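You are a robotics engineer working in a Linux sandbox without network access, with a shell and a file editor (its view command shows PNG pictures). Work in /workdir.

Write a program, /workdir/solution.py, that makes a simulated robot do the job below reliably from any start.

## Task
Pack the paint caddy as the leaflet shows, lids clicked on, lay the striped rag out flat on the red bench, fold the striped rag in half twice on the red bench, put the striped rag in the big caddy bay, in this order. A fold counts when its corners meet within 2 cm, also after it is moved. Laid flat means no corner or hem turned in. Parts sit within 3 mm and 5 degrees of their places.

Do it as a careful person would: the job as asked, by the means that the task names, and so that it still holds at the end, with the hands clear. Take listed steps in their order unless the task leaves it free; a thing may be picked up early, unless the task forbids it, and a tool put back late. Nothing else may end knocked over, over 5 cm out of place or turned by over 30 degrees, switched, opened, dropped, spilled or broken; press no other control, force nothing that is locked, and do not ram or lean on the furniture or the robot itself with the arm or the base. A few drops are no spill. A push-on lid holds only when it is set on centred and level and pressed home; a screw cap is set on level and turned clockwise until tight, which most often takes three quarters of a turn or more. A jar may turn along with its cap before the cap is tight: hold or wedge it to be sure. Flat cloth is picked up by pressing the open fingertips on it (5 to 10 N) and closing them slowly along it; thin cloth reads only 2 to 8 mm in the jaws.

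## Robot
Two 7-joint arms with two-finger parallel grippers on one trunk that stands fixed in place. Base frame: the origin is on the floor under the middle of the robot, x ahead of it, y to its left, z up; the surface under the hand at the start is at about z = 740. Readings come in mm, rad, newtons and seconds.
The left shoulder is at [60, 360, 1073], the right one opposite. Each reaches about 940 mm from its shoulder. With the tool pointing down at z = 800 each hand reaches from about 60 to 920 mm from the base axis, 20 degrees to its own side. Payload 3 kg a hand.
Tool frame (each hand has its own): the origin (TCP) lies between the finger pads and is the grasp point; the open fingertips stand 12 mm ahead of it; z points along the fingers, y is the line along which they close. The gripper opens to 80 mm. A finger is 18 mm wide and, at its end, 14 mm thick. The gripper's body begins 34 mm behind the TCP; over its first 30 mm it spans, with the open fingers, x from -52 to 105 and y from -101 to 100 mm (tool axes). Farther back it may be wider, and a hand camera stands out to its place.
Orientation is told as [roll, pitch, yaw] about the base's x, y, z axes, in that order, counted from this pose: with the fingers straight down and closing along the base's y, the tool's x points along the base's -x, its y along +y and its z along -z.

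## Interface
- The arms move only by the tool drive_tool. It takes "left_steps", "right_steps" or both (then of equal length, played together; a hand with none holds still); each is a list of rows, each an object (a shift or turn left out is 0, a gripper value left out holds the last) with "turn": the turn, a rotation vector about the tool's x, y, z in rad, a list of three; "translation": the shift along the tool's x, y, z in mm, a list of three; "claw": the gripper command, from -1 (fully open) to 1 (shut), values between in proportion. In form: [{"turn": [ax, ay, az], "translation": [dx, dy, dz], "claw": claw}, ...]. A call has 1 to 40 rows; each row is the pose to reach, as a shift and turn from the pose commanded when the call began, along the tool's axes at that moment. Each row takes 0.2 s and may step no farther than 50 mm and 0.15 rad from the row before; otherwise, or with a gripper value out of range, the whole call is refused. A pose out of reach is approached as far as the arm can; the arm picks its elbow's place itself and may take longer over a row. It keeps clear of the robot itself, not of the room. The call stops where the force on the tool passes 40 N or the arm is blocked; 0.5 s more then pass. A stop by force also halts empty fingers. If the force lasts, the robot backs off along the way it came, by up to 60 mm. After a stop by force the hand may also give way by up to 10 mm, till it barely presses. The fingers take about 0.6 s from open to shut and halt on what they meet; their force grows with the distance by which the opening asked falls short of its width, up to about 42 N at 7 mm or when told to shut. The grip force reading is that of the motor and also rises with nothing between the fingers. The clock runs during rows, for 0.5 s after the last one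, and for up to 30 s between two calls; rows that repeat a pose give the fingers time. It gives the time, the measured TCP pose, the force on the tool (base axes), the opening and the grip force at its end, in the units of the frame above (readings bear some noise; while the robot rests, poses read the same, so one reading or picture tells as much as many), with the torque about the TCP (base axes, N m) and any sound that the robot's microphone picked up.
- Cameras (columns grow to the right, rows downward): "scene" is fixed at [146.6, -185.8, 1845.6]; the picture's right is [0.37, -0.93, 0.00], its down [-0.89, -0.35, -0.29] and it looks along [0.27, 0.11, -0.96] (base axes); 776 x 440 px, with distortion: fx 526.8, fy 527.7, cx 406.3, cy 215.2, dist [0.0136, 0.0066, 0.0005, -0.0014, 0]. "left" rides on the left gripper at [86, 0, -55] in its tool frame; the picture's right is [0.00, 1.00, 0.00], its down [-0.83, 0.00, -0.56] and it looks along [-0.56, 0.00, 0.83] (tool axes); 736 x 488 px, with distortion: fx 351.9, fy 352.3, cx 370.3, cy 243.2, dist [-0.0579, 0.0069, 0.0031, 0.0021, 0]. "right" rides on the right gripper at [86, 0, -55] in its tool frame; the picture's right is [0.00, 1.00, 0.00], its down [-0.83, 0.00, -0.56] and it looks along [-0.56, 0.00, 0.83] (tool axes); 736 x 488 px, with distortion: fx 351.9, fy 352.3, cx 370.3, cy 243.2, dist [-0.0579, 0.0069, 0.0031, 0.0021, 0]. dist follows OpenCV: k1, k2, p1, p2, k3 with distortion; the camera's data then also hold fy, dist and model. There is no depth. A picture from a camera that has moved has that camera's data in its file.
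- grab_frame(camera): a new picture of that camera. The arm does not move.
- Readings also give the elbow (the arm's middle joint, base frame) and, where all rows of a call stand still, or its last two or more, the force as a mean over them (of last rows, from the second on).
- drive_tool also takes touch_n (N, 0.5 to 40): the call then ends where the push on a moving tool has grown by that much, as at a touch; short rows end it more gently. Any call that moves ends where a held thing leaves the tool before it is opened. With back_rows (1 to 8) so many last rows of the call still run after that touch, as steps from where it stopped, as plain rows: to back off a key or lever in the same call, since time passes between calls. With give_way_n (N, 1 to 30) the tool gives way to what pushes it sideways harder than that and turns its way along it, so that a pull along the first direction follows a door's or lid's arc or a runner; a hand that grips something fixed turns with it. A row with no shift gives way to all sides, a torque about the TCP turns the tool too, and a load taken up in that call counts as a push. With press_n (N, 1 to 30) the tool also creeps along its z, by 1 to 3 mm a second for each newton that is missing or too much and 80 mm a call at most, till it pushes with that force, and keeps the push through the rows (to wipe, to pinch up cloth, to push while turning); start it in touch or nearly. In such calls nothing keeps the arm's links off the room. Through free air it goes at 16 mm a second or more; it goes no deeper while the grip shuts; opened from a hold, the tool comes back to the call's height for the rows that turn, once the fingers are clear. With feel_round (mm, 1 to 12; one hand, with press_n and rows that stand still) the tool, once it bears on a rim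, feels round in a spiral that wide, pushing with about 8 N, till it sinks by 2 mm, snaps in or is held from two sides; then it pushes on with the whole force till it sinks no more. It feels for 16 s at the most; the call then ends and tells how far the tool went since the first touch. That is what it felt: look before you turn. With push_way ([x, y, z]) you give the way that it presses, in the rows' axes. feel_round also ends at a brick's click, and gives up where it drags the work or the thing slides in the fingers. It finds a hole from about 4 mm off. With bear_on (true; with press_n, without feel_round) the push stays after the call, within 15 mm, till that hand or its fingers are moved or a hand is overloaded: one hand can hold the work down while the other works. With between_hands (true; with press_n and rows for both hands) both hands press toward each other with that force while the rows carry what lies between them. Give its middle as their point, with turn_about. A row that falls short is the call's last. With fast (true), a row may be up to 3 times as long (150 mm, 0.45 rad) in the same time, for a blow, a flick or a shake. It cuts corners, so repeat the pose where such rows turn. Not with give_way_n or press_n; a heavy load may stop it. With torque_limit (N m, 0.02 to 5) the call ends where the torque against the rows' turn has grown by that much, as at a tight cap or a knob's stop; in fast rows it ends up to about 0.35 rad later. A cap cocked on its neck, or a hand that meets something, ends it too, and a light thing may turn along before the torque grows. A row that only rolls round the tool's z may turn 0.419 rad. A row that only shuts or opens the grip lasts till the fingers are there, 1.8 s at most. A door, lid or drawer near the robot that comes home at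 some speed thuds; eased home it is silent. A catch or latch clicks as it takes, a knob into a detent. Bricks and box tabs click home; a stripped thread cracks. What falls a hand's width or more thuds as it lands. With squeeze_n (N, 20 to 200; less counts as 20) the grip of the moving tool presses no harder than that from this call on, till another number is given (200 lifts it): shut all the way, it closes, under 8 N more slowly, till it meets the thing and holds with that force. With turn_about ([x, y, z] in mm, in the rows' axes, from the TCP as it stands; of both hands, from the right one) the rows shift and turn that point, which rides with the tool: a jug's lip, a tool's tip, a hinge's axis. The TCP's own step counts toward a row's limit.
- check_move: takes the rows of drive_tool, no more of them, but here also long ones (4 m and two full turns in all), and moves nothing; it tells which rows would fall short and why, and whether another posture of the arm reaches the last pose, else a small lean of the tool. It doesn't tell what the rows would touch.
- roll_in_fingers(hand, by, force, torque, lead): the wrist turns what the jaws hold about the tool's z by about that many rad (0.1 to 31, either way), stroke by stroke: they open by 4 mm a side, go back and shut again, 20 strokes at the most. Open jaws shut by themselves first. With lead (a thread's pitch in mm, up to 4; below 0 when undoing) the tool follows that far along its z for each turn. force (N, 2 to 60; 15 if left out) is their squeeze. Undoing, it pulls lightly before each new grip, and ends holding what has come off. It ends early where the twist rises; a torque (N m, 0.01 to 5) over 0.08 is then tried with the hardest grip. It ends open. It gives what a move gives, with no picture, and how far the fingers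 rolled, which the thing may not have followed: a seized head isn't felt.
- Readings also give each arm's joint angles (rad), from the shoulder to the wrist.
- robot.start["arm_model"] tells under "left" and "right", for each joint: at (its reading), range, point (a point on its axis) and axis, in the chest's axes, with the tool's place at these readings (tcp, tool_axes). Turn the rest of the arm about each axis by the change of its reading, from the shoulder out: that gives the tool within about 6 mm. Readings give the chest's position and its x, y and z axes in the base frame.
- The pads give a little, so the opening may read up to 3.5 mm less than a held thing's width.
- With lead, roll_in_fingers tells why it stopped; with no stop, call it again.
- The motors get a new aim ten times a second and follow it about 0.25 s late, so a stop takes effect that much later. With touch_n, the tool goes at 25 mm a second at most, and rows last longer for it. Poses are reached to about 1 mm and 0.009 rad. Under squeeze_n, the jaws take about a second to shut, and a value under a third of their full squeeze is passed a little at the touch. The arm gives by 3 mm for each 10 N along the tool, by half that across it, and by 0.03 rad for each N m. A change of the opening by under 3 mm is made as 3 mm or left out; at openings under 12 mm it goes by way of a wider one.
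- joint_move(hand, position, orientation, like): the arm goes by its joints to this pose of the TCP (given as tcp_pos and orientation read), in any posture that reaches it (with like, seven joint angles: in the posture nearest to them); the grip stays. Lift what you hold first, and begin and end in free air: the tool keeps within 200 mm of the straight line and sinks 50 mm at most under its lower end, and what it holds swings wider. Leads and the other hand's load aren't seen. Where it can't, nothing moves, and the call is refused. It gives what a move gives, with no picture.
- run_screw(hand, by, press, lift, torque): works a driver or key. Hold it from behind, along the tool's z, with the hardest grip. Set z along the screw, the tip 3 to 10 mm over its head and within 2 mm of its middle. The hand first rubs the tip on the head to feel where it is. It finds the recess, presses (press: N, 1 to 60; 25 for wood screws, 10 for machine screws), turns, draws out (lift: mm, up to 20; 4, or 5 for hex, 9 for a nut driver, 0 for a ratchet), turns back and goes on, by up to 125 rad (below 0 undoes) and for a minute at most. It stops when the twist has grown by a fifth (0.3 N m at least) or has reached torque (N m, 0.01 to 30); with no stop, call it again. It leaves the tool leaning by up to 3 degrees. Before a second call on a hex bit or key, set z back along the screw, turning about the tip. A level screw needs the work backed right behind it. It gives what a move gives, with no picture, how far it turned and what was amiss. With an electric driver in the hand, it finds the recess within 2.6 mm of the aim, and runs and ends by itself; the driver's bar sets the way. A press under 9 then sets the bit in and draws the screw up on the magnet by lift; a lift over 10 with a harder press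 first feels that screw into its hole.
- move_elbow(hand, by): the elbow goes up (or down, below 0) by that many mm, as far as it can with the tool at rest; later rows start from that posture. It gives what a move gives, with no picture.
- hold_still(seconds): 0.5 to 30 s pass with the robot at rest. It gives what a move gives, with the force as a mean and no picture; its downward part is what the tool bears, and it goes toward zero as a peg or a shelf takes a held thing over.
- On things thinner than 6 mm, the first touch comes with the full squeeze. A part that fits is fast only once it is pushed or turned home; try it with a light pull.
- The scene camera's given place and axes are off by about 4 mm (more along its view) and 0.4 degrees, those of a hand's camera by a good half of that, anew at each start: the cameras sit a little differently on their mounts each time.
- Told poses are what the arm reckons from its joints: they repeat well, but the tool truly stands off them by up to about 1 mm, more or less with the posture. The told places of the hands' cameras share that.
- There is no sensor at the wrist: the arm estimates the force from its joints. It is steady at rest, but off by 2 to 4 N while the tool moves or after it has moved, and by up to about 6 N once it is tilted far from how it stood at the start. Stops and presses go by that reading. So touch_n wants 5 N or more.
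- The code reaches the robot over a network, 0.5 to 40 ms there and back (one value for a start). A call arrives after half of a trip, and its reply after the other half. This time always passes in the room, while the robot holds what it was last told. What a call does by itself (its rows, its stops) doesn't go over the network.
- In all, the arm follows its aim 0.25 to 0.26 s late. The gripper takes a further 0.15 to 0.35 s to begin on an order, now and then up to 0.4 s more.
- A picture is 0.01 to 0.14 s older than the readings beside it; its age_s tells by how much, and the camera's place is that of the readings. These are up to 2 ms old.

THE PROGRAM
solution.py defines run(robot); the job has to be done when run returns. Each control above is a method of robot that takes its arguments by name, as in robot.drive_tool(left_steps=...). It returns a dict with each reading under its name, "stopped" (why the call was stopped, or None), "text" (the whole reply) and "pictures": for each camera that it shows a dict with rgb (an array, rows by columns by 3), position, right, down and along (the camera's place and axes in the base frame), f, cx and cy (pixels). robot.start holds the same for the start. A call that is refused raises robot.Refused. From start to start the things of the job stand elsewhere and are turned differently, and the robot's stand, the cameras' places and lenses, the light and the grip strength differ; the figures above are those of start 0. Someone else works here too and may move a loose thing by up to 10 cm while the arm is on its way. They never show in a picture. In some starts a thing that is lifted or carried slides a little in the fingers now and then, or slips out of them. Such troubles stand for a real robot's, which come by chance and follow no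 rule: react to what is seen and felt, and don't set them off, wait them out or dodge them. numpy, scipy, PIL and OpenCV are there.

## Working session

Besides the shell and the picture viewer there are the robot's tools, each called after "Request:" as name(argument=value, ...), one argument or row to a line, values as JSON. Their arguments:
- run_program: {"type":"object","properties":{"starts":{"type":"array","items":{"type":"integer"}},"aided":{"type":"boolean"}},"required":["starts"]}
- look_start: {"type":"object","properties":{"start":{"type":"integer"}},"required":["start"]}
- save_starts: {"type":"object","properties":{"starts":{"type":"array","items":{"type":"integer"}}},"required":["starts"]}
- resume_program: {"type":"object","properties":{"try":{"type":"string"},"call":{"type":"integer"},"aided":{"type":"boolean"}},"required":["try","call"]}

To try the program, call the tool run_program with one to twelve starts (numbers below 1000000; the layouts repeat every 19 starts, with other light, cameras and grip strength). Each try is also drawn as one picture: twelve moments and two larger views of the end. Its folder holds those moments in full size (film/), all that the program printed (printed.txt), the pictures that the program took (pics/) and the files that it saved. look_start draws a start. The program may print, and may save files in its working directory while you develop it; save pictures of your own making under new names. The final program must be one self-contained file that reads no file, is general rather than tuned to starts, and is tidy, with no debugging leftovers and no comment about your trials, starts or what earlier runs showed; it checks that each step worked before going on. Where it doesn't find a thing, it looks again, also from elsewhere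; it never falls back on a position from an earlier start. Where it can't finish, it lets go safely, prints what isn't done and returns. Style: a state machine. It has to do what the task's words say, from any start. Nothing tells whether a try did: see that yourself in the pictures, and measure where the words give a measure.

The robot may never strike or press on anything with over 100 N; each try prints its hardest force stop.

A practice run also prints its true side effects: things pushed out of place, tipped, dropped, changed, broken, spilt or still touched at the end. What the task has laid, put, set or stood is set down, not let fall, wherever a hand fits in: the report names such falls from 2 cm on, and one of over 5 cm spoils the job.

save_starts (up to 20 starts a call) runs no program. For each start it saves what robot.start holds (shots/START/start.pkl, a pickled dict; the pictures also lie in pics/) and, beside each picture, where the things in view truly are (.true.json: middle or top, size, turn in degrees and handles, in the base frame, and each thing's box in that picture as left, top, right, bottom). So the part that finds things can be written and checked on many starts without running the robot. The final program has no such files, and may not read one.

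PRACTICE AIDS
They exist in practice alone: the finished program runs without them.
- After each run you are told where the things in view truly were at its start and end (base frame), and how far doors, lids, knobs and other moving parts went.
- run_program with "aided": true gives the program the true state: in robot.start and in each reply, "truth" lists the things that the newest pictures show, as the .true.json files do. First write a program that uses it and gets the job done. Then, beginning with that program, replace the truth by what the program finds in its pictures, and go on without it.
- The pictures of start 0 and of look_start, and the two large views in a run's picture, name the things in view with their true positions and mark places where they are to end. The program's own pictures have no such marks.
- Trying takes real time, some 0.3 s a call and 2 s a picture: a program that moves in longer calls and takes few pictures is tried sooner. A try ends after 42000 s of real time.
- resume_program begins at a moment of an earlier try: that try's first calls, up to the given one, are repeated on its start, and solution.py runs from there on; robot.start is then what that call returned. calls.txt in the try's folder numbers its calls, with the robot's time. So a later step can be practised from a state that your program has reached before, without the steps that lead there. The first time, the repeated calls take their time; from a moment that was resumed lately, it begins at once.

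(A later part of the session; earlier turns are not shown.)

```bash
cd /workdir/dev; cat s_fold.py; python3 s_fold.py 041; ls ../runs | tail -30; ls ../data
```

```text
import sys,glob,re,ast,numpy as np
np.set_printoptions(linewidth=200)
for d in sorted(glob.glob(f'/workdir/runs/{sys.argv[1]}_start*/'),key=lambda d:int(d.split('start')[1][:-1])):
    s=d.split('start')[1][:-1]; st=last=''; seq=''
    for line in open(d+'printed.txt'):
        if line.startswith('=='):
            st=line.split()[1]; seq+={'HANG_RAG':'h','SPAN_RAG':'n','SPREAD_RAG':'S','SMOOTH_RAG':'m','FOLD_ONCE':'1','FOLD_TWICE':'2','TURN_RAG':'t','UNCURL_RAG':'u','CHECK_BAY':'B','RECOVER':'!','CENTRE_RAG':'c','SEARCH':'?'}.get(st,''); t=line.split()[-1]
        if line.startswith('RAG mid'): mid=ast.literal_eval(re.search(r'\[\[.*?\]\]',line).group(0))
        m=re.match(r'RAG (stroked|uncurled|laid|final|taken \S+|mock\S*|bay\S*|staged) (\[\[.*?\]\])',line)
        if not m or (m.group(1)=='staged' and last=='staged'): continue
        last=m.group(1)
        c=np.array(ast.literal_eval(m.group(2)))
        if st=='FOLD_ONCE':
            top=np.array(mid)[:,2]>50; out=[]
            for sg in (1,-1):
                k=c[:,1]*sg>0
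                try: a,b=c[k&top][0],c[k&~top][0]; out.append(f'dx{a[0]-b[0]:4d} dy{a[1]-b[1]:4d} z{b[2]:3d}{a[2]:3d}')
                except IndexError: out.append('?')
            print(s,'F1 far',out[0],'| near',out[1]); order=np.array([ (0 if not t_ else 1) if y<0 else (3 if not t_ else 2) for t_,y in zip(top,c[:,1])]).argsort()
        else:
            c=c[order]; dd=c[:,None]-c
            print(s,'   ',m.group(1).ljust(22),'x',c[:,0]-c[0,0],'y',c[:,1]-c[0,1],'z',c[:,2],'xy',round(np.linalg.norm(dd[...,:2],axis=2).max()),'3d',round(np.linalg.norm(dd,axis=2).max()))
        continue
    print(s,'==',seq,t)
133 F1 far dx   4 dy  -5 z  4  6 | near dx   6 dy  -2 z  1  2
133     stroked                x [ 0 -2  6 20] y [ 0 -7 -4 12] z [ 1  2 19 12] xy 29 3d 31
133     uncurled               x [ 0  0  2 18] y [ 0 -6  0 15] z [ 1  2 14  2] xy 28 3d 28
133     staged                 x [  0   6   0 -10] y [ 0 -2  2 21] z [ 1  2 14  2] xy 28 3d 28
133     taken 20.0             x [ 0  0  5 21] y [ 0 -7 -1 15] z [ 1  2 16  1] xy 30 3d 30
133     laid                   x [ 0  4 14 31] y [ 0 -7 -1 13] z [ 7  9 22  7] xy 34 3d 34
133     bay                    x [ 0  4 14 31] y [ 0 -7 -1 13] z [ 7  9 22  7] xy 34 3d 34
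133     final                  x [ 0  4 14 31] y [ 0 -7 -1 13] z [ 7  9 22  7] xy 34 3d 34
133 == hhhhnS!h!hh!h!hn!SmmSmmSmmhnSmmSmmSm12ut!!BhhnhhnS!hh 5078
135 F1 far dx   7 dy  -2 z  1 16 | near dx  -3 dy  -2 z  6 13
135     stroked                x [  0  -1 -14  -2] y [ 0  5 -4  3] z [ 3  6 12 18] xy 16 3d 17
135     uncurled               x [  0   0 -15  -2] y [ 0  6 -3  2] z [ 3  5 10  6] xy 17 3d 18
135     staged                 x [ 0 -6  2 -2] y [  0   0 -15  -2] z [ 3  5 10  6] xy 17 3d 18
135     taken 9.0              x [  0  -1 -12  -2] y [ 0  5 -6  2] z [ 3  5 11  6] xy 16 3d 17
135     laid                   x [  0  -2 -12  -6] y [ 0  5 -5  2] z [10 13 18 16] xy 14 3d 15
135     bay                    x [  0  -2 -12  -6] y [ 0  5 -5  2] z [10 13 18 16] xy 14 3d 15
135     final                  x [  0  -2 -12  -6] y [ 0  5 -5  2] z [10 13 18 16] xy 14 3d 15
135 F1 far dx  -5 dy -18 z  3 15 | near dx  -3 dy  -5 z  7 10
135     stroked                x [ 0 -2 -3  2] y [ 0  3 13  4] z [2 3 1 9] xy 13 3d 13
135     uncurled               x [ 0 -3 -7  1] y [ 0  2 12  5] z [1 3 1 8] xy 14 3d 14
135     staged                 x [  0  -3 -13  -5] y [ 0 -3 -5  2] z [1 3 1 8] xy 14 3d 14
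135     taken 20.0             x [ 0 -2 -3  2] y [ 0  3 13  7] z [1 2 1 9] xy 13 3d 13
135     laid                   x [ 0  1  6 23] y [ 0  2 11 13] z [10 12  8 17] xy 26 3d 27
135     bay                    x [ 0  1  6 23] y [ 0  1 11 13] z [10 12  8 17] xy 26 3d 27
135     final                  x [ 0  0  6 23] y [ 0  2 11 13] z [10 12  8 18] xy 26 3d 28
135 == hnSmmSmmSmmSmmhnSmmSm12utBhnhnSm12utBcBhnhnhnSmmSm 5033
137 F1 far dx  -3 dy  -6 z  8 12 | near dx   3 dy  -1 z  4  4
137     stroked                x [ 0 -1 -2  6] y [ 0 -4  3  2] z [ 2  2  3 15] xy 9 3d 16
137     uncurled               x [ 0 -2 -3  7] y [ 0 -3  3  4] z [1 2 3 6] xy 11 3d 12
137     staged                 x [ 0  3 -3 -3] y [ 0 -2 -3  7] z [1 2 3 6] xy 11 3d 12
137     taken 20.0             x [ 0 -1 -1 16] y [ 0 -3  1  2] z [2 3 4 7] xy 18 3d 18
137     laid                   x [ 0 -2 -2 18] y [ 0 -3 -1 -5] z [ 9 10 11 15] xy 20 3d 21
137     bay                    x [ 0 -2 -2 18] y [ 0 -3 -1 -6] z [ 9 10 11 15] xy 21 3d 21
137     final                  x [ 0 -2 -2 18] y [ 0 -3 -1 -6] z [ 9 10 11 15] xy 21 3d 21
137 F1 far dx   6 dy   3 z  1  8 | near dx  -2 dy   8 z  1  5
137     stroked                x [  0   6   3 180] y [   0    2    0 -137] z [1 3 4 2] xy 226 3d 226
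137     uncurled               x [  0   3   1 188] y [   0    1   -1 -126] z [1 3 4 2] xy 226 3d 226
137 == !?!?!?!??h!hhn!hnSSm12utBhhhnSmmSm12uh!hhhhhnhnhnSmm 5012
139 F1 far dx   4 dy  -4 z  1 15 | near dx  -3 dy  -3 z  1  8
139     stroked                x [  0  -4 -12  -2] y [ 0  3  5 10] z [1 3 2 9] xy 13 3d 13
139     uncurled               x [  0  -3 -12   2] y [ 0  4  8 11] z [1 2 2 5] xy 14 3d 15
139     staged                 x [  0  -4  -8 -11] y [  0  -3 -12   2] z [1 2 2 5] xy 14 3d 15
139     taken 9.0              x [  0  -4 -10   2] y [ 0  4  6 10] z [1 3 4 7] xy 13 3d 13
139     laid                   x [ 0 -2 -7 -1] y [0 3 6 8] z [ 7 11 12 17] xy 9 3d 13
139     bay                    x [ 0 -2 -7  0] y [0 3 6 8] z [ 7 11 12 17] xy 9 3d 13
139     final                  x [ 0 -2 -7  0] y [0 3 6 8] z [ 7 11 12 17] xy 9 3d 13
139 F1 far dx  22 dy   1 z  1 16 | near dx -22 dy  19 z 10 11
139     stroked                x [  0  15 -16  28] y [ 0 29 24 25] z [3 1 1 5] xy 44 3d 44
139     uncurled               x [  0  15 -15  37] y [ 0 26 25 17] z [3 1 1 5] xy 53 3d 53
139 F1 far dx  21 dy   7 z  4 21 | near dx  -3 dy   9 z 12 11
139     stroked                x [ 0 13  8 15] y [  0   3 -14  14] z [ 6  5  5 10] xy 29 3d 29
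139     uncurled               x [ 0 13 10 14] y [  0   5 -12  14] z [5 4 4 7] xy 26 3d 26
139     staged                 x [  0  -3  13 -12] y [ 0 13  7 16] z [5 4 4 7] xy 27 3d 27
139     taken 20.0             x [ 0 13 10 15] y [  0   6 -11  16] z [4 4 4 8] xy 27 3d 28
139     laid                   x [ 0 14  9 22] y [  0   3 -11  15] z [14  9 11 13] xy 29 3d 29
139     bay                    x [ 0 14 10 22] y [  0   4 -10  16] z [14  9 11 13] xy 29 3d 29
139     final                  x [ 0 14 11 22] y [  0   4 -10  17] z [15  9 11 13] xy 29 3d 29
139 == !?!!?hhnhnSmmSm12utBhnhnSSSmmSm12uhhhnSmmSm12utBcB 4947
140 F1 far dx   2 dy  -2 z  6  7 | near dx  15 dy  -2 z  1  9
140     stroked                x [ 0 -2 -4 14] y [  0 -15   4   5] z [1 3 8 5] xy 26 3d 26
140     uncurled               x [ 0 -1 -2 15] y [  0 -15   5   7] z [1 3 6 4] xy 27 3d 27
140     staged                 x [ 0 14 -5 -4] y [ 0 -4 -1 16] z [1 3 6 4] xy 27 3d 27
140     taken 20.0             x [ 0  0  0 19] y [  0 -14   6   9] z [1 3 7 4] xy 30 3d 30
140     laid                   x [ 0  1  3 20] y [  0 -12   7   9] z [ 7  9 13 10] xy 28 3d 28
140     bay                    x [ 0  1  3 20] y [  0 -12   6   9] z [ 7  9 13 10] xy 28 3d 28
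140     final                  x [ 0  1  3 20] y [  0 -12   6   9] z [ 7  9 13 10] xy 28 3d 28
140 F1 far dx  -2 dy   2 z  9 12 | near dx  11 dy  16 z  1  5
140     stroked                x [  0  18   2 186] y [   0  -13    2 -137] z [ 1  3 15 12] xy 231 3d 231
140     uncurled               x [  0  17   1 184] y [   0  -11    4 -137] z [ 1  3  7 12] xy 231 3d 231
140 F1 far dx  -2 dy   1 z 11 16 | near dx   2 dy  -2 z  7  7
140     stroked                x [  0  -1 -10  -2] y [  0  -4 -25   7] z [ 4  4  3 10] xy 33 3d 34
140     uncurled               x [  0  -1 -18   2] y [  0  -3 -26   7] z [5 5 8 1] xy 39 3d 39
140     staged                 x [ 0  3 24 -7] y [  0  -2 -21   2] z [5 5 8 1] xy 39 3d 39
140     taken 20.0             x [  0   1 -18   7] y [  0  -2 -25   7] z [3 4 6 1] xy 41 3d 41
140     laid                   x [  0   3 -13   8] y [  0  -1 -25   6] z [10 11 11 13] xy 37 3d 37
140     bay                    x [  0   3 -13   8] y [  0  -1 -25   6] z [10 11 11 13] xy 37 3d 37
140     final                  x [  0   4 -17  10] y [  0   0 -23   6] z [ 9 11 12 11] xy 40 3d 40
140 == hn!SSmmSm12utBhhhhhnSmmSmm12uhnSmmSm12utBcBcB 4338
141 F1 far dx   2 dy  -5 z  1 14 | near dx   3 dy  -4 z  5 11
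141     stroked                x [ 0 -3 -1  8] y [ 0 -5  4  4] z [ 3  8  7 13] xy 14 3d 15
141     uncurled               x [ 0 -4 -2 10] y [ 0 -4  4  5] z [2 7 5 5] xy 17 3d 17
141     staged                 x [ 0  3 -4 -4] y [ 0 -5 -2 10] z [2 7 5 5] xy 17 3d 17
141     taken 20.0             x [ 0 -4 -1 11] y [ 0 -4  3  6] z [2 7 6 5] xy 18 3d 18
141     laid                   x [ 0 -1  2 18] y [ 0 -3  4  8] z [10 13 11 11] xy 22 3d 22
141     bay                    x [ 0  0  2 18] y [ 0 -2  5  9] z [10 13 12 11] xy 21 3d 21
141     final                  x [ 0  0  2 18] y [ 0 -2  5  8] z [10 13 12 11] xy 21 3d 21
141 == !??hnS!m12uttBhnhnSSmmS!SmmhnS!SmmS!S!hnSmmSmmSmmS!h!SmmS!S 5015
143 F1 far dx  -5 dy  -1 z  2 12 | near dx  -4 dy  -1 z  6  8
143     stroked                x [ 0  0 -2  3] y [ 0  3 15 10] z [ 5  8 12 16] xy 15 3d 17
143     uncurled               x [ 0  0 -3  6] y [ 0  2 13 11] z [ 4  6 10 12] xy 13 3d 15
143     staged                 x [  0  -3 -14 -11] y [ 0  0 -1  7] z [ 4  6 10 12] xy 14 3d 15
143     taken 9.0              x [ 0 -1 -3  6] y [ 0  3 13 13] z [ 6  8 11 12] xy 14 3d 16
143     laid                   x [ 0  0 -1  2] y [ 0  4 14 13] z [12 14 16 22] xy 14 3d 17
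143     bay                    x [ 0  0 -1  2] y [ 0  4 14 13] z [12 14 16 22] xy 14 3d 17
143     final                  x [ 0  0 -1  2] y [ 0  4 14 13] z [12 14 16 22] xy 14 3d 17
143 == !????h!hhnS!h!hnhhn!SSmmSmmSm12utBh!hhhhnhnhhnSmmSm1 5029
145 F1 far dx   4 dy   0 z  1 11 | near dx   5 dy  -5 z  5 10
145     stroked                x [ 0 -1 -1  6] y [ 0 -3  3  7] z [ 1  2 14 15] xy 12 3d 18
145     uncurled               x [ 0 -2 -2  6] y [ 0 -4  2  7] z [ 1  2 13 12] xy 14 3d 17
145     staged                 x [ 0  3 -3 -7] y [ 0 -1 -2  7] z [ 1  2 13 12] xy 13 3d 16
145     taken 9.0              x [ 0 -1 -2  7] y [ 0 -3  3  9] z [ 1  2 14 12] xy 14 3d 18
145     laid                   x [ 0 -1 -2 -2] y [ 0 -3  5  7] z [ 8  9 19 21] xy 10 3d 16
145     bay                    x [ 0 -1 -2 -2] y [ 0 -3  4  7] z [ 8  9 19 21] xy 10 3d 16
145     final                  x [ 0 -1 -3 -3] y [ 0 -3  4  7] z [ 8  9 19 21] xy 10 3d 16
145 F1 far dx   7 dy -35 z 11  3 | near dx   3 dy  -7 z  8 19
145 F1 far dx  -7 dy -25 z  1  1 | near dx  -2 dy  -4 z  8 11
145     stroked                x [ 0 -5  9 51] y [ 0 -2  5 -2] z [ 4 12 19 27] xy 56 3d 58
145     uncurled               x [ 0 -7 14 53] y [ 0  0 -1 -6] z [ 3 10 15 20] xy 60 3d 61
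145 == hnSmmSm12utBhnSSSS!hhnSmmSmmSm1hnSmmSm12uh!hhn!S!Smm 5050
146 F1 far dx   2 dy  -8 z  2  8 | near dx   6 dy -12 z  7  8
146     stroked                x [  0   1 -22   2] y [ 0  3  0 -7] z [ 2  4 13 25] xy 25 3d 28
146     uncurled               x [  0   2 -25  -3] y [ 0  2 -2 -5] z [ 1  3 11 19] xy 27 3d 28
146     staged                 x [ 0 -2 -1  4] y [  0   2 -25  -4] z [ 1  3 11 19] xy 27 3d 28
146     taken 20.0             x [  0   1 -28  -5] y [ 0  3 -2 -1] z [ 1  2 11 18] xy 29 3d 31
146     laid                   x [  0   6 -21   0] y [0 5 1 4] z [ 7  9 16 24] xy 27 3d 28
146     bay                    x [  0   6 -21   0] y [0 5 1 4] z [ 7  9 16 24] xy 27 3d 28
146     final                  x [  0   5 -21   0] y [0 4 1 4] z [ 7  9 17 24] xy 26 3d 27
146 F1 far dx   0 dy   4 z  1 11 | near dx   6 dy   5 z  5 18
146     stroked                x [ 0  6  0 27] y [0 2 1 6] z [ 3  3 16 13] xy 28 3d 29
146     uncurled               x [ 0  5 -1 25] y [0 3 1 9] z [ 3  4 14 11] xy 27 3d 28
146     staged                 x [ 0 -2 -1 -5] y [ 0  5 -1 26] z [ 3  4 14 11] xy 27 3d 28
146     taken 9.0              x [ 0  5  2 28] y [ 0  2 -1  9] z [ 4  4 15 11] xy 29 3d 30
146     laid                   x [ 0  5  5 24] y [ 0  5  3 12] z [13 12 24 17] xy 27 3d 27
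146     bay                    x [ 0  5  5 24] y [ 0  5  3 12] z [13 12 24 16] xy 27 3d 27
146     final                  x [ 0  5  5 24] y [ 0  5  3 12] z [13 12 24 17] xy 27 3d 27
146 == hnSmmS!12utBcBhnSm12utBcBhhhhhhhn!S!hhnS!hnS!mSmm 5014
148 F1 far dx   1 dy  -2 z  1 13 | near dx   6 dy   4 z  1 20
148     stroked                x [ 0  0 -3 -1] y [0 0 6 7] z [ 1  6  8 14] xy 7 3d 15
148     uncurled               x [ 0 -1 -5  1] y [ 0 -1  7  4] z [ 1  4  6 11] xy 9 3d 11
148     staged                 x [ 0  1 -7 -4] y [ 0 -1 -5  1] z [ 1  4  6 11] xy 9 3d 11
148     taken 9.0              x [ 0  0 -3  3] y [0 0 6 4] z [ 1  6  8 11] xy 7 3d 11
148     laid                   x [ 0 -1 -4 -3] y [ 0 -1  6  4] z [ 7 13 15 18] xy 8 3d 12
148     bay                    x [ 0 -1 -4 -3] y [ 0 -1  5  3] z [ 7 13 15 18] xy 7 3d 12
148     final                  x [ 0 -1 -3 -2] y [ 0 -1  5  3] z [ 7 13 15 18] xy 6 3d 12
148 F1 far dx   1 dy  -9 z  1  5 | near dx  18 dy   8 z  1 24
148     stroked                x [ 0 -3  0 10] y [  0 -12   5   8] z [ 1 10  7 16] xy 24 3d 25
148     uncurled               x [ 0 -3  0 10] y [  0 -12   6   9] z [ 1  9  9 13] xy 25 3d 25
148     staged                 x [ 0 12 -6 -9] y [ 0 -3  0 10] z [ 1  9  9 13] xy 25 3d 25
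148     taken 20.0             x [ 0 -3  0 15] y [  0 -12   5   7] z [ 1  9  6 20] xy 26 3d 28
148     laid                   x [ 0  3  7 24] y [  0 -11   6   4] z [ 7 19 16 26] xy 26 3d 31
148     bay                    x [ 0  3  7 24] y [  0 -11   6   4] z [ 7 19 16 26] xy 26 3d 31
148     final                  x [ 0  3  6 23] y [  0 -11   7   5] z [ 7 19 16 26] xy 26 3d 30
148 F1 far dx -17 dy  13 z  1 18 | near dx   6 dy   0 z  5 15
148     stroked                x [ 0 -4  0 12] y [ 0 -4  7 -2] z [ 3  5  3 23] xy 16 3d 25
148     uncurled               x [ 0 -4 -1 17] y [ 0 -4  8  0] z [ 3  6  4 18] xy 21 3d 25
148     staged                 x [ 0  4 -8  0] y [ 0 -4  0 17] z [ 3  6  4 18] xy 21 3d 25
148     taken 9.0              x [ 0 -3  0 17] y [ 0 -5  7 -1] z [ 3  5  3 18] xy 20 3d 24
148     laid                   x [ 0 -5 -6  8] y [ 0 -3 10  1] z [ 9 10  7 25] xy 17 3d 25
148     bay                    x [ 0 -5 -6  8] y [ 0 -3 10  0] z [ 9 10  7 26] xy 17 3d 26
148     final                  x [ 0 -5 -6  8] y [ 0 -2 10  1] z [ 9 10  7 26] xy 17 3d 25
148 == h!hh!hhnS!m12utBhnSmmS!S!12uttBcBhnhnS!hhnS!hnSSm12utBcB 5410
150 F1 far dx   1 dy  -4 z  6  7 | near dx -20 dy -18 z  1 11
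150 F1 far dx  -3 dy  -2 z 11 12 | near dx   2 dy  -1 z  1  7
150     stroked                x [ 0 -2 -8 -3] y [ 0 -4 -4 -3] z [1 3 5 8] xy 9 3d 10
150     uncurled               x [  0  -2 -10  -3] y [ 0 -3 -5 -3] z [1 2 5 8] xy 11 3d 12
150     staged                 x [0 3 4 3] y [  0  -3 -11  -4] z [1 2 5 8] xy 12 3d 12
150     taken 9.0              x [  0  -3 -10  -4] y [ 0 -4 -5 -3] z [1 3 6 9] xy 11 3d 12
150     laid                   x [ 0 -1 -7 -5] y [ 0 -4 -2 -3] z [ 7  9 12 14] xy 7 3d 9
150     bay                    x [ 0 -1 -7 -5] y [ 0 -4 -2 -3] z [ 7  9 12 14] xy 7 3d 9
150     final                  x [ 0 -1 -7 -5] y [ 0 -4 -2 -3] z [ 7  9 12 14] xy 7 3d 9
150 == !?!?hn!SSm12hhn!!S!hhnSSSS!hhnSmmS!hhnhnSSmmSm12utB 4996
151 F1 far dx  11 dy  -4 z  1 17 | near dx  10 dy  -4 z  8  9
151     stroked                x [ 0 -5 -8  5] y [  0 -11   6   8] z [ 3  7  5 10] xy 21 3d 22
151     uncurled               x [ 0 -6 -8  4] y [  0 -10   5  10] z [3 6 5 4] xy 22 3d 22
151     staged                 x [ 0  9 -6 -9] y [ 0 -7 -7  6] z [3 6 5 4] xy 22 3d 22
151     taken 9.0              x [ 0 -5 -2 25] y [ 0 -9  8 20] z [4 8 5 2] xy 42 3d 42
151     laid                   x [ 0 -2  0 34] y [ 0 -6  9 32] z [12 15 11  7] xy 52 3d 53
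151     bay                    x [ 0 -2  0 34] y [ 0 -6  9 32] z [12 15 11  7] xy 52 3d 53
151     final                  x [ 0 -2  0 34] y [ 0 -6  9 32] z [12 15 11  7] xy 52 3d 53
151 F1 far dx  18 dy -20 z  5 13 | near dx  -3 dy   4 z 10  9
151     stroked                x [ 0  8 20  9] y [ 0  8  5 16] z [10  6  7  6] xy 21 3d 21
151     uncurled               x [ 0  8 21 10] y [ 0  7  4 16] z [8 4 5 4] xy 21 3d 22
151     staged                 x [  0  -8  -6 -17] y [ 0  8 21  9] z [8 4 5 4] xy 22 3d 22
151     taken 9.0              x [ 0  7 21 12] y [ 0  9  6 18] z [10  6  6  5] xy 22 3d 22
151     laid                   x [ 0  7 27 16] y [ 0 11  8 25] z [23 14 12 11] xy 30 3d 32
151     bay                    x [ 0  7 27 16] y [ 0 11  8 25] z [24 14 12 11] xy 30 3d 32
151     final                  x [ 0  8 28 19] y [ 0 10  5 23] z [23 13 12 10] xy 30 3d 33
151 == !?h!h!h!hnSmmSm12utBhnSmmSm12utBcBh!hhnS!!Sh!SSmmSmmSm 5007
034_start104
034_start114
034_start117
034_start119
034_start120
034_start122
034_start125
034_start127
034_start130
034_start78
034_start91
034_start96
035_start91
036_start91
037_start91
038_start91
039_start91
040_start91
041_start133
041_start135
041_start137
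041_start139
041_start140
041_start141
041_start143
041_start145
041_start146
041_start148
041_start150
041_start151
034_start104
034_start114
034_start117
034_start119
034_start120
034_start122
034_start125
034_start127
034_start130
034_start78
034_start91
034_start96
041_start133
041_start135
041_start137
041_start139
041_start140
041_start141
041_start143
041_start145
041_start146
041_start148
041_start150
041_start151
cu034.pkl
```

```bash
cd /workdir/dev; cat s_o.py; python3 s_o.py 041; cat lib.py spy.py tail.py
```

```text
from s_q import *
I=lambda a:' '.join('%4d'%v for v in np.ravel(a))
for A in attempts(sys.argv[1:]):
    if 'stroked1' not in A or 'hands1' not in A: continue
    m,o,g,c,h=(A[k+'1'] for k in('mid','over','gone','stroked','hands'))
    t=f"{A['s']:>3}.{A['k']}"
    for nm,(b,tp,hh) in (('far',(3,2,0)),('near',(0,1,1))):
        t+=f" | {nm} over-hand {I(o[tp]-h[hh])} over {I((o[tp]-o[b])[:2])} gone {I((g[tp]-g[b])[:2])}{g[tp][2]:4.0f} end {I((c[tp]-c[b])[:2])} bot {I((c[b]-m[b])[:2])} z{m[b][2]:3.0f}"
    print(t)
133.1 | far over-hand   -4   -5    6 over   15  -24 gone    6   -8   6 end    4   -5 bot   -9   14 z 23 | near over-hand   16  -21   -4 over   50    5 gone   16   -1  21 end    6   -2 bot  -13   -1 z  1
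135.1 | far over-hand    6   32   -7 over   36   -2 gone   13   -1  20 end    7   -2 bot   -6    2 z  1 | near over-hand   13  -25   -9 over   35   -1 gone    2   -3  18 end   -3   -2 bot  -14   -3 z 10
135.2 | far over-hand   13   13   -3 over   48  -27 gone   -3  -19  17 end   -5  -18 bot   -9   -1 z  4 | near over-hand   16  -24   -8 over   37   -4 gone    6   -5  17 end   -3   -5 bot   -3   -5 z 10
137.1 | far over-hand   24   28   -1 over   54   -6 gone    2   -4  21 end   -3   -6 bot    0    3 z 12 | near over-hand   10  -36    9 over   34   -1 gone    4   -2   4 end    3   -1 bot   -3   -1 z  6
137.2 | far over-hand    9   36  -11 over   40    3 gone   19    2  24 end    6    3 bot   -4    2 z  7 | near over-hand   -4   10    7 over   24   38 gone    0   11   4 end   -2    8 bot   -7   -1 z  1
139.1 | far over-hand   10   29   -6 over   34   -7 gone   14   -6  19 end    4   -4 bot   -1    0 z  1 | near over-hand    5  -25   -4 over   27    5 gone   11   -2  22 end   -3   -3 bot   -4   -1 z  1
139.2 | far over-hand   10   30   -8 over   37    2 gone   45    5   5 end   22    1 bot    0    1 z  7 | near over-hand    9  -14    4 over   38   21 gone   36    9  21 end  -22   19 bot  -27   -3 z 10
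139.3 | far over-hand   11   34  -10 over   43    6 gone   38    4  19 end   21    7 bot   -6    2 z  9 | near over-hand    6  -20   -9 over   38   13 gone    3    6  14 end   -3    9 bot    1   -2 z 13
140.1 | far over-hand   14   29   -8 over   44   -5 gone    4   -4  13 end    2   -2 bot   -2    0 z 10 | near over-hand    9  -29  -11 over   50    2 gone   17   -1  13 end   15   -2 bot  -12   -2 z  1
140.2 | far over-hand   16   28   -7 over   42    1 gone    1    0  17 end   -2    2 bot   -1    6 z 13 | near over-hand   -6   -5   11 over   25   21 gone    6   15   5 end   11   16 bot   -3   -1 z  1
140.3 | far over-hand    9   37  -11 over   32    6 gone    5    1  21 end   -2    1 bot    0    3 z 15 | near over-hand   11  -16   -3 over   40    5 gone    6   -1  14 end    2   -2 bot   -4    0 z 10
141.1 | far over-hand   11   23   -8 over   36  -11 gone    9   -7  20 end    2   -5 bot    3   -1 z  1 | near over-hand   16  -34   -9 over   42    3 gone    6   -1  17 end    3   -4 bot    0   -1 z 10
143.1 | far over-hand   14   26   -5 over   33   -5 gone    2    0  20 end   -5   -1 bot   -2    2 z  8 | near over-hand    8  -20    8 over   32    8 gone   -1    0   8 end   -4   -1 bot   -2    0 z  6
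145.1 | far over-hand   12   26   -3 over   42   -7 gone   10   -1  19 end    4    0 bot   -4    0 z  3 | near over-hand   13  -28   -4 over   41   -4 gone    8   -5  14 end    5   -5 bot   -2   -2 z 11
145.2 | far over-hand   10   11    3 over   41  -26 gone    3  -23  14 end    7  -35 bot   -2    0 z 11 | near over-hand   11  -29  -10 over   37   -9 gone   23   -6  23 end    3   -7 bot    1   -4 z 13
145.3 | far over-hand   -1    3    1 over   37  -33 gone   26  -33  24 end   -7  -25 bot  -14   -1 z  1 | near over-hand    7  -27  -12 over   30   -8 gone   49   -7   7 end   -2   -4 bot   -3   -9 z 17
146.1 | far over-hand   12   29   -6 over   45  -13 gone    6   -8  18 end    2   -8 bot    5    3 z 10 | near over-hand   10  -27   -9 over   33  -19 gone    6  -12  31 end    6  -12 bot   -6   -9 z 22
146.2 | far over-hand    7   25   -7 over   45   -3 gone   54    3   5 end    0    4 bot  -31    0 z  1 | near over-hand   10  -27   -8 over   34   -4 gone   47    0  10 end    6    5 bot  -26   -3 z 17
148.1 | far over-hand   11   27  -10 over   42   -1 gone    6   -2  18 end    1   -2 bot    1    2 z  1 | near over-hand    9  -25   -4 over   37    9 gone   16    9  26 end    6    4 bot   -5    0 z  1
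148.2 | far over-hand   12   28  -10 over   48   -7 gone    5  -10  16 end    1   -9 bot    3    1 z  1 | near over-hand    9  -25  -10 over   51    9 gone   43   22  26 end   18    8 bot   -8    3 z  1
148.3 | far over-hand   10   27  -12 over   23   12 gone   15   12  28 end  -17   13 bot    2    3 z  1 | near over-hand   15  -31   -6 over   43    1 gone    8    3  22 end    6    0 bot   -5   -1 z  6
150.1 | far over-hand    0   20    8 over   34   -8 gone    5   -6  14 end    1   -4 bot  -17   10 z 17 | near over-hand   12  -32   -8 over   25  -20 gone  -15  -19  17 end  -20  -18 bot    1   -1 z  1
150.2 | far over-hand    5   26   -2 over   28    0 gone    2    4  20 end   -3   -2 bot   -2    8 z 15 | near over-hand   12  -27   -3 over   43    3 gone    6    1  14 end    2   -1 bot   -3    1 z  1
151.1 | far over-hand   -6   12   12 over   48  -15 gone   11   -6  20 end   11   -4 bot  -23   -2 z  1 | near over-hand    1  -28   -3 over   24   -4 gone   11   -3   9 end   10   -4 bot   -1   -2 z 12
151.2 | far over-hand    0    5   -1 over   55  -24 gone   28  -22  17 end   18  -20 bot  -35   -7 z  5 | near over-hand   15  -24  -11 over   33   -3 gone   -1   -1  21 end   -3    4 bot  -12  -16 z 20
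import sys,time,collections,functools; sys.path.insert(0,'/workdir/dev')
from rl import *; from mont import mont
for _f in sorted(glob.glob('/workdir/parts/*.py')): exec(compile(open(_f).read(),_f,'exec'))
np.set_printoptions(precision=2,suppress=True,linewidth=200)
PAL=np.array([(0,0,0),(90,90,150),(0,0,255),(120,170,200),(255,255,255),(0,128,255),(0,255,255),(255,80,0),(0,200,0),(90,90,90)],np.uint8)
@functools.cache
def gains_of(d,c):
    f=sorted(p for p in glob.glob(f'{d}/*_{c}.png') if not os.path.basename(p).startswith('000'))[0]
    return white_balance(cv2.imread(f)[:,:,::-1])
def V(l,m=np.zeros(6)):
    c=l['kw']['camera']; pic=getpic(l)
    v=View(pic,l[c+'_gripper_width'],m[c] if isinstance(m,dict) else m,gains_of(os.path.dirname(l['png']),c)); v.rgb=pic['rgb']; return v
def both(v): return [v.rgb[::-1,::-1,::-1],PAL[v.classes][::-1,::-1]]
class Fake: pass
def fake_site(l):
    r=Fake(); r.start=l; return Workplace(r)

import pickle as _pk, time as _tm
class Spy:
    def __init__(s, robot):
        s._r = robot; s.start = robot.start; s.Refused = robot.Refused; s.n = 0; s.log = []; s.truth = {}; s.t0=_tm.time()
        s._note(robot.start)
    def _note(s, r):
        for t in r.get('truth') or []: s.truth[t['name']] = t
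    def __getattr__(s, name):
        def call(**kw):
            t = _tm.time()
            try: r = getattr(s._r, name)(**kw)
            except s.Refused as e:
                print('  REFUSED', name, e); raise
            s.n += 1; s._note(r)
            d = {k: v for k, v in r.items() if k != 'pictures'}
            d['call'] = name; d['kw'] = kw; d['n'] = s.n
            d['cams'] = {c: {k: v for k, v in p.items() if k != 'rgb'} for c, p in (r.get('pictures') or {}).items()}
            with open('log.pkl', 'ab') as f: _pk.dump(d, f)
            if name in ('drive_tool', 'joint_move', 'hold_still', 'move_elbow'):
                hs = [h for h in ('left', 'right') if h + '_steps' in kw or kw.get('hand') == h] or ['left', 'right']
                known = ('time', 'left_', 'right_', 'chest', 'left joints', 'right joints')
                extra = [l for l in r['text'].split('\n') if not l.startswith(known)]
                o = {k: v for k, v in kw.items() if not k.endswith('_steps')}
                print(f"  #{s.n} t={r['time']} r={_tm.time()-t:.1f}", *[f"{h[0].upper()}{len(kw.get(h+'_steps',[]))} {r[h+'_tcp_pos']} o{r[h+'_orientation']} F{r[h+'_contact_force']} w{r[h+'_gripper_width']}" for h in hs], o or '', extra or '')
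            elif name == 'grab_frame': print(f"  #{s.n} pic {kw['camera']}")
            else: print(f"  #{s.n} {name} {r['text'][:200]}")
            return r
        return call

_run = run
def run(robot):
    spy = Spy(robot)
    try: _run(spy)
    except Exception:
        import traceback; print('CRASH', ' | '.join(l.strip()[:110] for l in traceback.format_exc().splitlines() if l.strip(' ~^'))[-700:])
    print('real', round(_tm.time() - spy.t0)); print(' ' * 3000)
```

```bash
cd /workdir/dev; cat s_q.py; cat s_2.py; python3 s_2.py 041; cat rl.py mksite.py
```

```text
import sys,glob,re,ast,numpy as np
def attempts(runs):
  out=[]
  for run in runs:
    for d in sorted(glob.glob(f'/workdir/runs/{run}_start*/'),key=lambda d:int(d.split('start')[1][:-1])):
        s=d.split('start')[1][:-1]; st=''; A=None; k=0; q0=None; t0=None
        for line in open(d+'printed.txt'):
            if line.startswith('=='): st=line.split()[1]
            if line.startswith('== FOLD_ONCE'): k+=1; A=dict(run=run,s=s,k=k,q0=q0,t0=t0); out.append(A)
            m=re.match(r'QUAD (\d) (\w+) (\[\[.*?\]\]) (\[.*?\]) (\S+)',line)
            if m:
                q=(np.array(ast.literal_eval(m.group(3))),np.array(ast.literal_eval(m.group(4))),float(m.group(5)),m.group(2)); f=int(m.group(1))
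                if f==0: q0=q
                elif A is not None:
                    A.setdefault(f'q{f}',q)
                    if st=='CHECK_BAY': A['qb']=q
                    elif f==2: A['qt']=q
            m=re.match(r'TRUE (\d) (\[\[.*?\]\])',line)
            if m:
                c=np.array(ast.literal_eval(m.group(2)),float)
                if m.group(1)=='0': t0=c
                elif A is not None:
                    A.setdefault('t'+m.group(1),c)
                    if st=='CHECK_BAY': A['tb']=c
            m=re.match(r'RAG (mid|over|gone|stroked|refound|hands|bay|staged) (\[\[.*?\]\]|\[.*?\])',line)
            if not m or A is None or st not in('FOLD_ONCE','FOLD_TWICE','STOW_RAG'): continue
            c=np.array(ast.literal_eval(m.group(2)),float); key=m.group(1)+{'FOLD_ONCE':'1','FOLD_TWICE':'2','STOW_RAG':''}[st]
            if key=='mid1': A['order']=np.array([(0 if z<50 else 1) if y<0 else (3 if z<50 else 2) for _,y,z in c]).argsort()
            A[key]=c[A['order']] if c.shape==(4,3) else c
  return out
def spread(c,n=2): return np.linalg.norm((c[:,None]-c)[...,:n],axis=2).max()
if __name__=='__main__':
  I=lambda a:' '.join('%3d'%v for v in np.ravel(a))
  for A in attempts(sys.argv[1:]):
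    if 'stroked1' not in A or 'q1' not in A: continue
    c=A['stroked1']; t=f"{A['s']:>3}.{A['k']} flat {I(A['q0'][0])} | F1 {I(A['q1'][0])} g {I(A['q1'][1])} near {I((c[1]-c[0])[:2])} far {I((c[2]-c[3])[:2])}"
    if 'stroked2' in A and 'q2' in A:
        c=A['stroked2']; t+=f" | F2 {I(A['q2'][0])} g {I(A['q2'][1][[0,3]])} dx {np.ptp(c[:,0]):2.0f} dy {np.ptp(c[:,1]):2.0f} xy {spread(c):2.0f}"
        if 'qb' in A: t+=f" | B {I(A['qb'][0])} {spread(A['tb']):2.0f}"
    print(t)
import sys,glob,re,ast,numpy as np
I=lambda a:' '.join('%4d'%v for v in np.ravel(a))
def folds2(runs):
  out=[]
  for run in runs:
    for d in sorted(glob.glob(f'/workdir/data/{run}_start*/'),key=lambda d:int(d.split('start')[1][:-1])):
        s=d.split('start')[1][:-1]; st=''; k=0; A=None
        for line in open(d+'printed.txt'):
            if line.startswith('=='): st=line.split()[1]
            if line.startswith('== FOLD_ONCE'): k+=1
            if line.startswith('== FOLD_TWICE'): A=dict(d=d[:-1],s=s,k=k,behind=[],high=0,f1=f1,order=order); out.append(A)
            if line.startswith('RAG variant'): A['high']=int(line.split()[-1])
            m=re.match(r'RAG (\w+)( \S+)? (\[\[.*?\]\]).* w (\[.*?\]) # (\d+)',line)
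            if not m: continue
            c=np.array(ast.literal_eval(m.group(3)),float); w=ast.literal_eval(m.group(4)); key=m.group(1); n=int(m.group(5))
            if st=='FOLD_ONCE' and key=='mid': order=np.array([(0 if z<50 else 1) if y<0 else (3 if z<50 else 2) for _,y,z in c]).argsort()
            if st=='FOLD_ONCE' and key=='stroked': f1=c[order]
            if st=='FOLD_TWICE':
                if key=='behind': A['behind'].append((m.group(2),c[order],w,n))
                else: A[key]=(c[order],w,n)
            elif A is not None and key in('taken','uncurled','bay') and A['k']==k: A[key]=(c[order],w,n,m.group(2))
  return out
if __name__=='__main__':
  for A in folds2(sys.argv[1:]):
    if 'stroked' not in A: continue
    b=A['behind'][-1]; f1=A['f1']; m=A['mid'][0]; c=A['stroked'][0]
    print(f"{A['s']:>3}.{A['k']} h{A['high']:2d} f1 far d {I((f1[2]-f1[3])[:2])} zb,zt {I(f1[[3,2],2])} n{len(A['behind'])} w {b[2][0]:.1f} {b[2][1]:.1f} lift L3 {I(b[1][2])} L4 {I(b[1][3])} | mid w {A['mid'][1][0]:.1f} L4-L3 {I(m[3]-m[2])} | end L3 {I((c[2]-c[0])[:2])} L4 {I((c[3]-c[0])[:2])} 4-3 {I((c[3]-c[2])[:2])}", A.get('taken',(0,0,0,''))[3])
133.1 h16 f1 far d    4   -5 zb,zt    4    6 n1 w 2.7 2.7 lift L3  -53   93   47 L4  -39   99   42 | mid w 2.7 L4-L3   15    3   -6 | end L3    6   -4 L4   20   12 4-3   14   16  20.0
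135.1 h16 f1 far d    7   -2 zb,zt    1   16 n1 w 6.2 4.5 lift L3  -48  103   38 L4  -48  105   34 | mid w 6.2 L4-L3    0    2   -4 | end L3  -14   -4 L4   -2    3 4-3   12    7  9.0
135.2 h 0 f1 far d   -5  -18 zb,zt    3   15 n1 w 3.1 6.7 lift L3  -61  103   56 L4  -53   88   54 | mid w 3.1 L4-L3    6  -16   -2 | end L3   -3   13 L4    2    4 4-3    5   -9  20.0
137.1 h16 f1 far d   -3   -6 zb,zt    8   12 n1 w 3.3 4.8 lift L3  -54  105   66 L4  -48  105   38 | mid w 3.3 L4-L3    6    0  -27 | end L3   -2    3 L4    6    2 4-3    8   -1  20.0
137.2 h 0 f1 far d    6    3 zb,zt    1    8 n1 w 10.4 3.3 lift L3  -51   95   60 L4  -46   99   38 | mid w 10.4 L4-L3  134 -108  -90 | end L3    3    0 L4  180 -137 4-3  177 -137 
139.1 h16 f1 far d    4   -4 zb,zt    1   15 n1 w 4.1 4.9 lift L3  -45  101   48 L4  -49   99   43 | mid w 4.1 L4-L3   -4   -3   -5 | end L3  -12    5 L4   -2   10 4-3   10    5  9.0
139.2 h 0 f1 far d   22    1 zb,zt    1   16 n1 w 2.7 6.2 lift L3  -54   80   65 L4  -54   90   46 | mid w 2.7 L4-L3    1   10  -18 | end L3  -16   24 L4   28   25 4-3   44    1 
139.3 h16 f1 far d   21    7 zb,zt    4   21 n1 w 3.2 3.4 lift L3  -54   78   48 L4  -53   98   45 | mid w 3.2 L4-L3    1   20   -3 | end L3    8  -14 L4   15   14 4-3    7   28  20.0
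140.1 h 0 f1 far d    2   -2 zb,zt    6    7 n1 w 2.9 3.8 lift L3  -53  104   67 L4  -50  104   49 | mid w 2.9 L4-L3    4    0  -18 | end L3   -4    4 L4   14    5 4-3   18    1  20.0
140.2 h16 f1 far d   -2    2 zb,zt    9   12 n1 w 10.7 4.6 lift L3  -50  105   58 L4  -51   95   54 | mid w 10.7 L4-L3  128 -127  -69 | end L3    2    2 L4  186 -137 4-3  184 -139 
140.3 h 0 f1 far d   -2    1 zb,zt   11   16 n1 w 3.5 6.7 lift L3  -66  108   59 L4  -54  103   60 | mid w 3.5 L4-L3   12   -4    2 | end L3  -10  -25 L4   -2    7 4-3    8   32  20.0
141.1 h16 f1 far d    2   -5 zb,zt    1   14 n1 w 10.3 6.5 lift L3  -48  100   58 L4  -42  101   41 | mid w 10.3 L4-L3    7   -1  -17 | end L3   -1    4 L4    8    4 4-3    9    0  20.0
143.1 h16 f1 far d   -5   -1 zb,zt    2   12 n1 w 3.9 4.9 lift L3  -46  111   43 L4  -54  103   42 | mid w 3.9 L4-L3  -10   -7   -1 | end L3   -2   15 L4    3   10 4-3    5   -5  9.0
145.1 h16 f1 far d    4    0 zb,zt    1   11 n1 w 4.2 4.6 lift L3  -46  102   43 L4  -55  105   37 | mid w 4.2 L4-L3   -8    2   -6 | end L3   -1    3 L4    6    7 4-3    7    4  9.0
145.3 h 0 f1 far d   -7  -25 zb,zt    1    1 n1 w 3.4 11.4 lift L3  -53   96   56 L4  -46  106   38 | mid w 3.4 L4-L3    8   11  -19 | end L3    9    5 L4   51   -2 4-3   42   -7 
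146.1 h 0 f1 far d    2   -8 zb,zt    2    8 n2 w 3.4 3.0 lift L3  -53   93   44 L4  -53   97   37 | mid w 3.4 L4-L3   -1    4   -7 | end L3  -22    0 L4    2   -7 4-3   24   -7  20.0
146.2 h16 f1 far d    0    4 zb,zt    1   11 n1 w 3.0 3.0 lift L3  -46  104   36 L4  -53   97   40 | mid w 3.0 L4-L3   -8   -7    4 | end L3    0    1 L4   27    6 4-3   27    5  9.0
148.1 h16 f1 far d    1   -2 zb,zt    1   13 n1 w 4.7 4.7 lift L3  -46  107   46 L4  -48  107   39 | mid w 4.7 L4-L3   -1   -1   -8 | end L3   -3    6 L4   -1    7 4-3    2    1  9.0
148.2 h 0 f1 far d    1   -9 zb,zt    1    5 n1 w 3.5 4.7 lift L3  -53  101   49 L4  -52  101   47 | mid w 3.5 L4-L3    2    0   -3 | end L3    0    5 L4   10    8 4-3   10    3  20.0
148.3 h16 f1 far d  -17   13 zb,zt    1   18 n1 w 3.5 3.5 lift L3  -62  109   68 L4  -53  104   39 | mid w 3.5 L4-L3    7   -6  -29 | end L3    0    7 L4   12   -2 4-3   12   -9  9.0
150.2 h16 f1 far d   -3   -2 zb,zt   11   12 n1 w 2.5 6.2 lift L3  -52   97   70 L4  -53  101   50 | mid w 2.5 L4-L3   -2    4  -20 | end L3   -8   -4 L4   -3   -3 4-3    5    1  9.0
151.1 h16 f1 far d   11   -4 zb,zt    1   17 n1 w 10.3 8.0 lift L3  -48   99   51 L4  -51  103   37 | mid w 10.3 L4-L3   -5    4  -14 | end L3   -8    6 L4    5    8 4-3   13    2  9.0
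151.2 h 0 f1 far d   18  -20 zb,zt    5   13 n1 w 4.1 4.3 lift L3  -54   94   44 L4  -52  101   50 | mid w 4.1 L4-L3    2    7    7 | end L3   20    5 L4    9   16 4-3  -11   11  9.0
import pickle,glob,os,sys,json,cv2,numpy as np
def readlog(d):
    L=[]
    with open(d+'/log.pkl','rb') as f:
        while True:
            try: L.append(pickle.load(f))
            except EOFError: break
    prev={}; known={}
    for l in L[::-1]: known.update({t['name']:t for t in l.get('truth') or []})
    for l in L:
        l['fresh']=[t['name'] for t in l.get('truth') or []]
        known.update({t['name']:t for t in l.get('truth') or []}); l['truth']=list(known.values())
    for l in L:
        if 'left_tcp_pos' in l: prev={k:v for k,v in l.items() if k.startswith(('left_','right_','time'))}
        else: l.update(prev)
    pics=sorted([p for p in glob.glob(d+'/pics/*.png') if not os.path.basename(p).startswith('000')],key=lambda p:int(os.path.basename(p).split('_')[0]))
    G=[l for l in L if l['call']=='grab_frame']
    for l,p in zip(G,pics[len(pics)-len(G):] if len(pics)>=len(G) else pics): l['png']=p
    return L
def getpic(l):
    c=l['kw']['camera']; d=dict(l['cams'][c]); d['rgb']=np.ascontiguousarray(cv2.imread(l['png'])[:,:,::-1]); return d
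def tagged(d):
    tags=[l[4:].strip() for l in open(d+'/printed.txt') if l.startswith('PIC')]
    return list(zip(tags,[l for l in readlog(d) if l['call']=='grab_frame']))
def tr(l,n):
    return next((t for t in l.get('truth') or [] if t['name']==n),None)
def states(d):
    """pictures with the state they were taken in"""
    import re
    st={}; cur=''
    for line in open(d+'/printed.txt'):
        if line.startswith('=='): cur=line[3:].strip()
        m=re.match(r'\s+#(\d+) ',line)
        if m: st[int(m.group(1))]=cur
    return [(st.get(l['n'],''),l) for l in readlog(d) if l['call']=='grab_frame']
from lib import *
def mksite(d):
    f=d+'/site.pkl'
    S=states(d)
    site=fake_site(S[0][1]); site.packed=set(PARTS)
    if not os.path.exists(f):
        R=[l for s,l in S if s==S[0][0]]
        site.find_furniture([V(l) for l in R[:-6]])
        cal=lambda ls,c:max((calibrate([V(l) for l in ls],c,dp) for dp in (-8,0,8)),key=lambda r:r[2])
        fit={h:cal([l for l in R[-6:] if l['kw']['camera']==h],site.caddy) for h in HANDS}
        t=tr(next(l for s,l in S if s.startswith('READ_RAG')),'paint caddy'); c=np.array([*t.get('centre',t.get('top'))[:2],fit['right'][1][2]])
        pickle.dump(dict(bench=site.bench,leaflet=site.leaflet,caddy=c,mounts={h:fit[h][0] for h in HANDS}),open(f,'wb'))
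    site.__dict__.update(pickle.load(open(f,'rb')))
    return site,S
def outline_of(site,l):
    site.arms.reading=l; c=l['kw']['camera']; v=V(l,site.mounts)
    return rag_on_bench(site,[Folder(site).blanked(c,v)]),v
def code(d):
    s,_=mksite(d); a=lambda v:f'np.array({np.round(v,5).tolist()})'
    return f"""
def dev_site(robot):
    robot.start = robot.hold_still(seconds=0.5); site = Workplace(robot); site.packed = set(PARTS)
    site.bench, site.caddy, site.leaflet = {a(s.bench)}, {a(s.caddy)}, {a(s.leaflet)}
    site.mounts = dict(right={a(s.mounts['right'])}, left={a(s.mounts['left'])})
    site.gains = dict(right={a(gains_of(d+'/pics','right'))}, left={a(gains_of(d+'/pics','left'))})
    return site
"""
if __name__=='__main__':
    if len(sys.argv)==2: open('/workdir/dev/site.py.txt','w').write(code(sys.argv[1]))
    else:
        for d in sys.argv[1:]: mksite(d)
```

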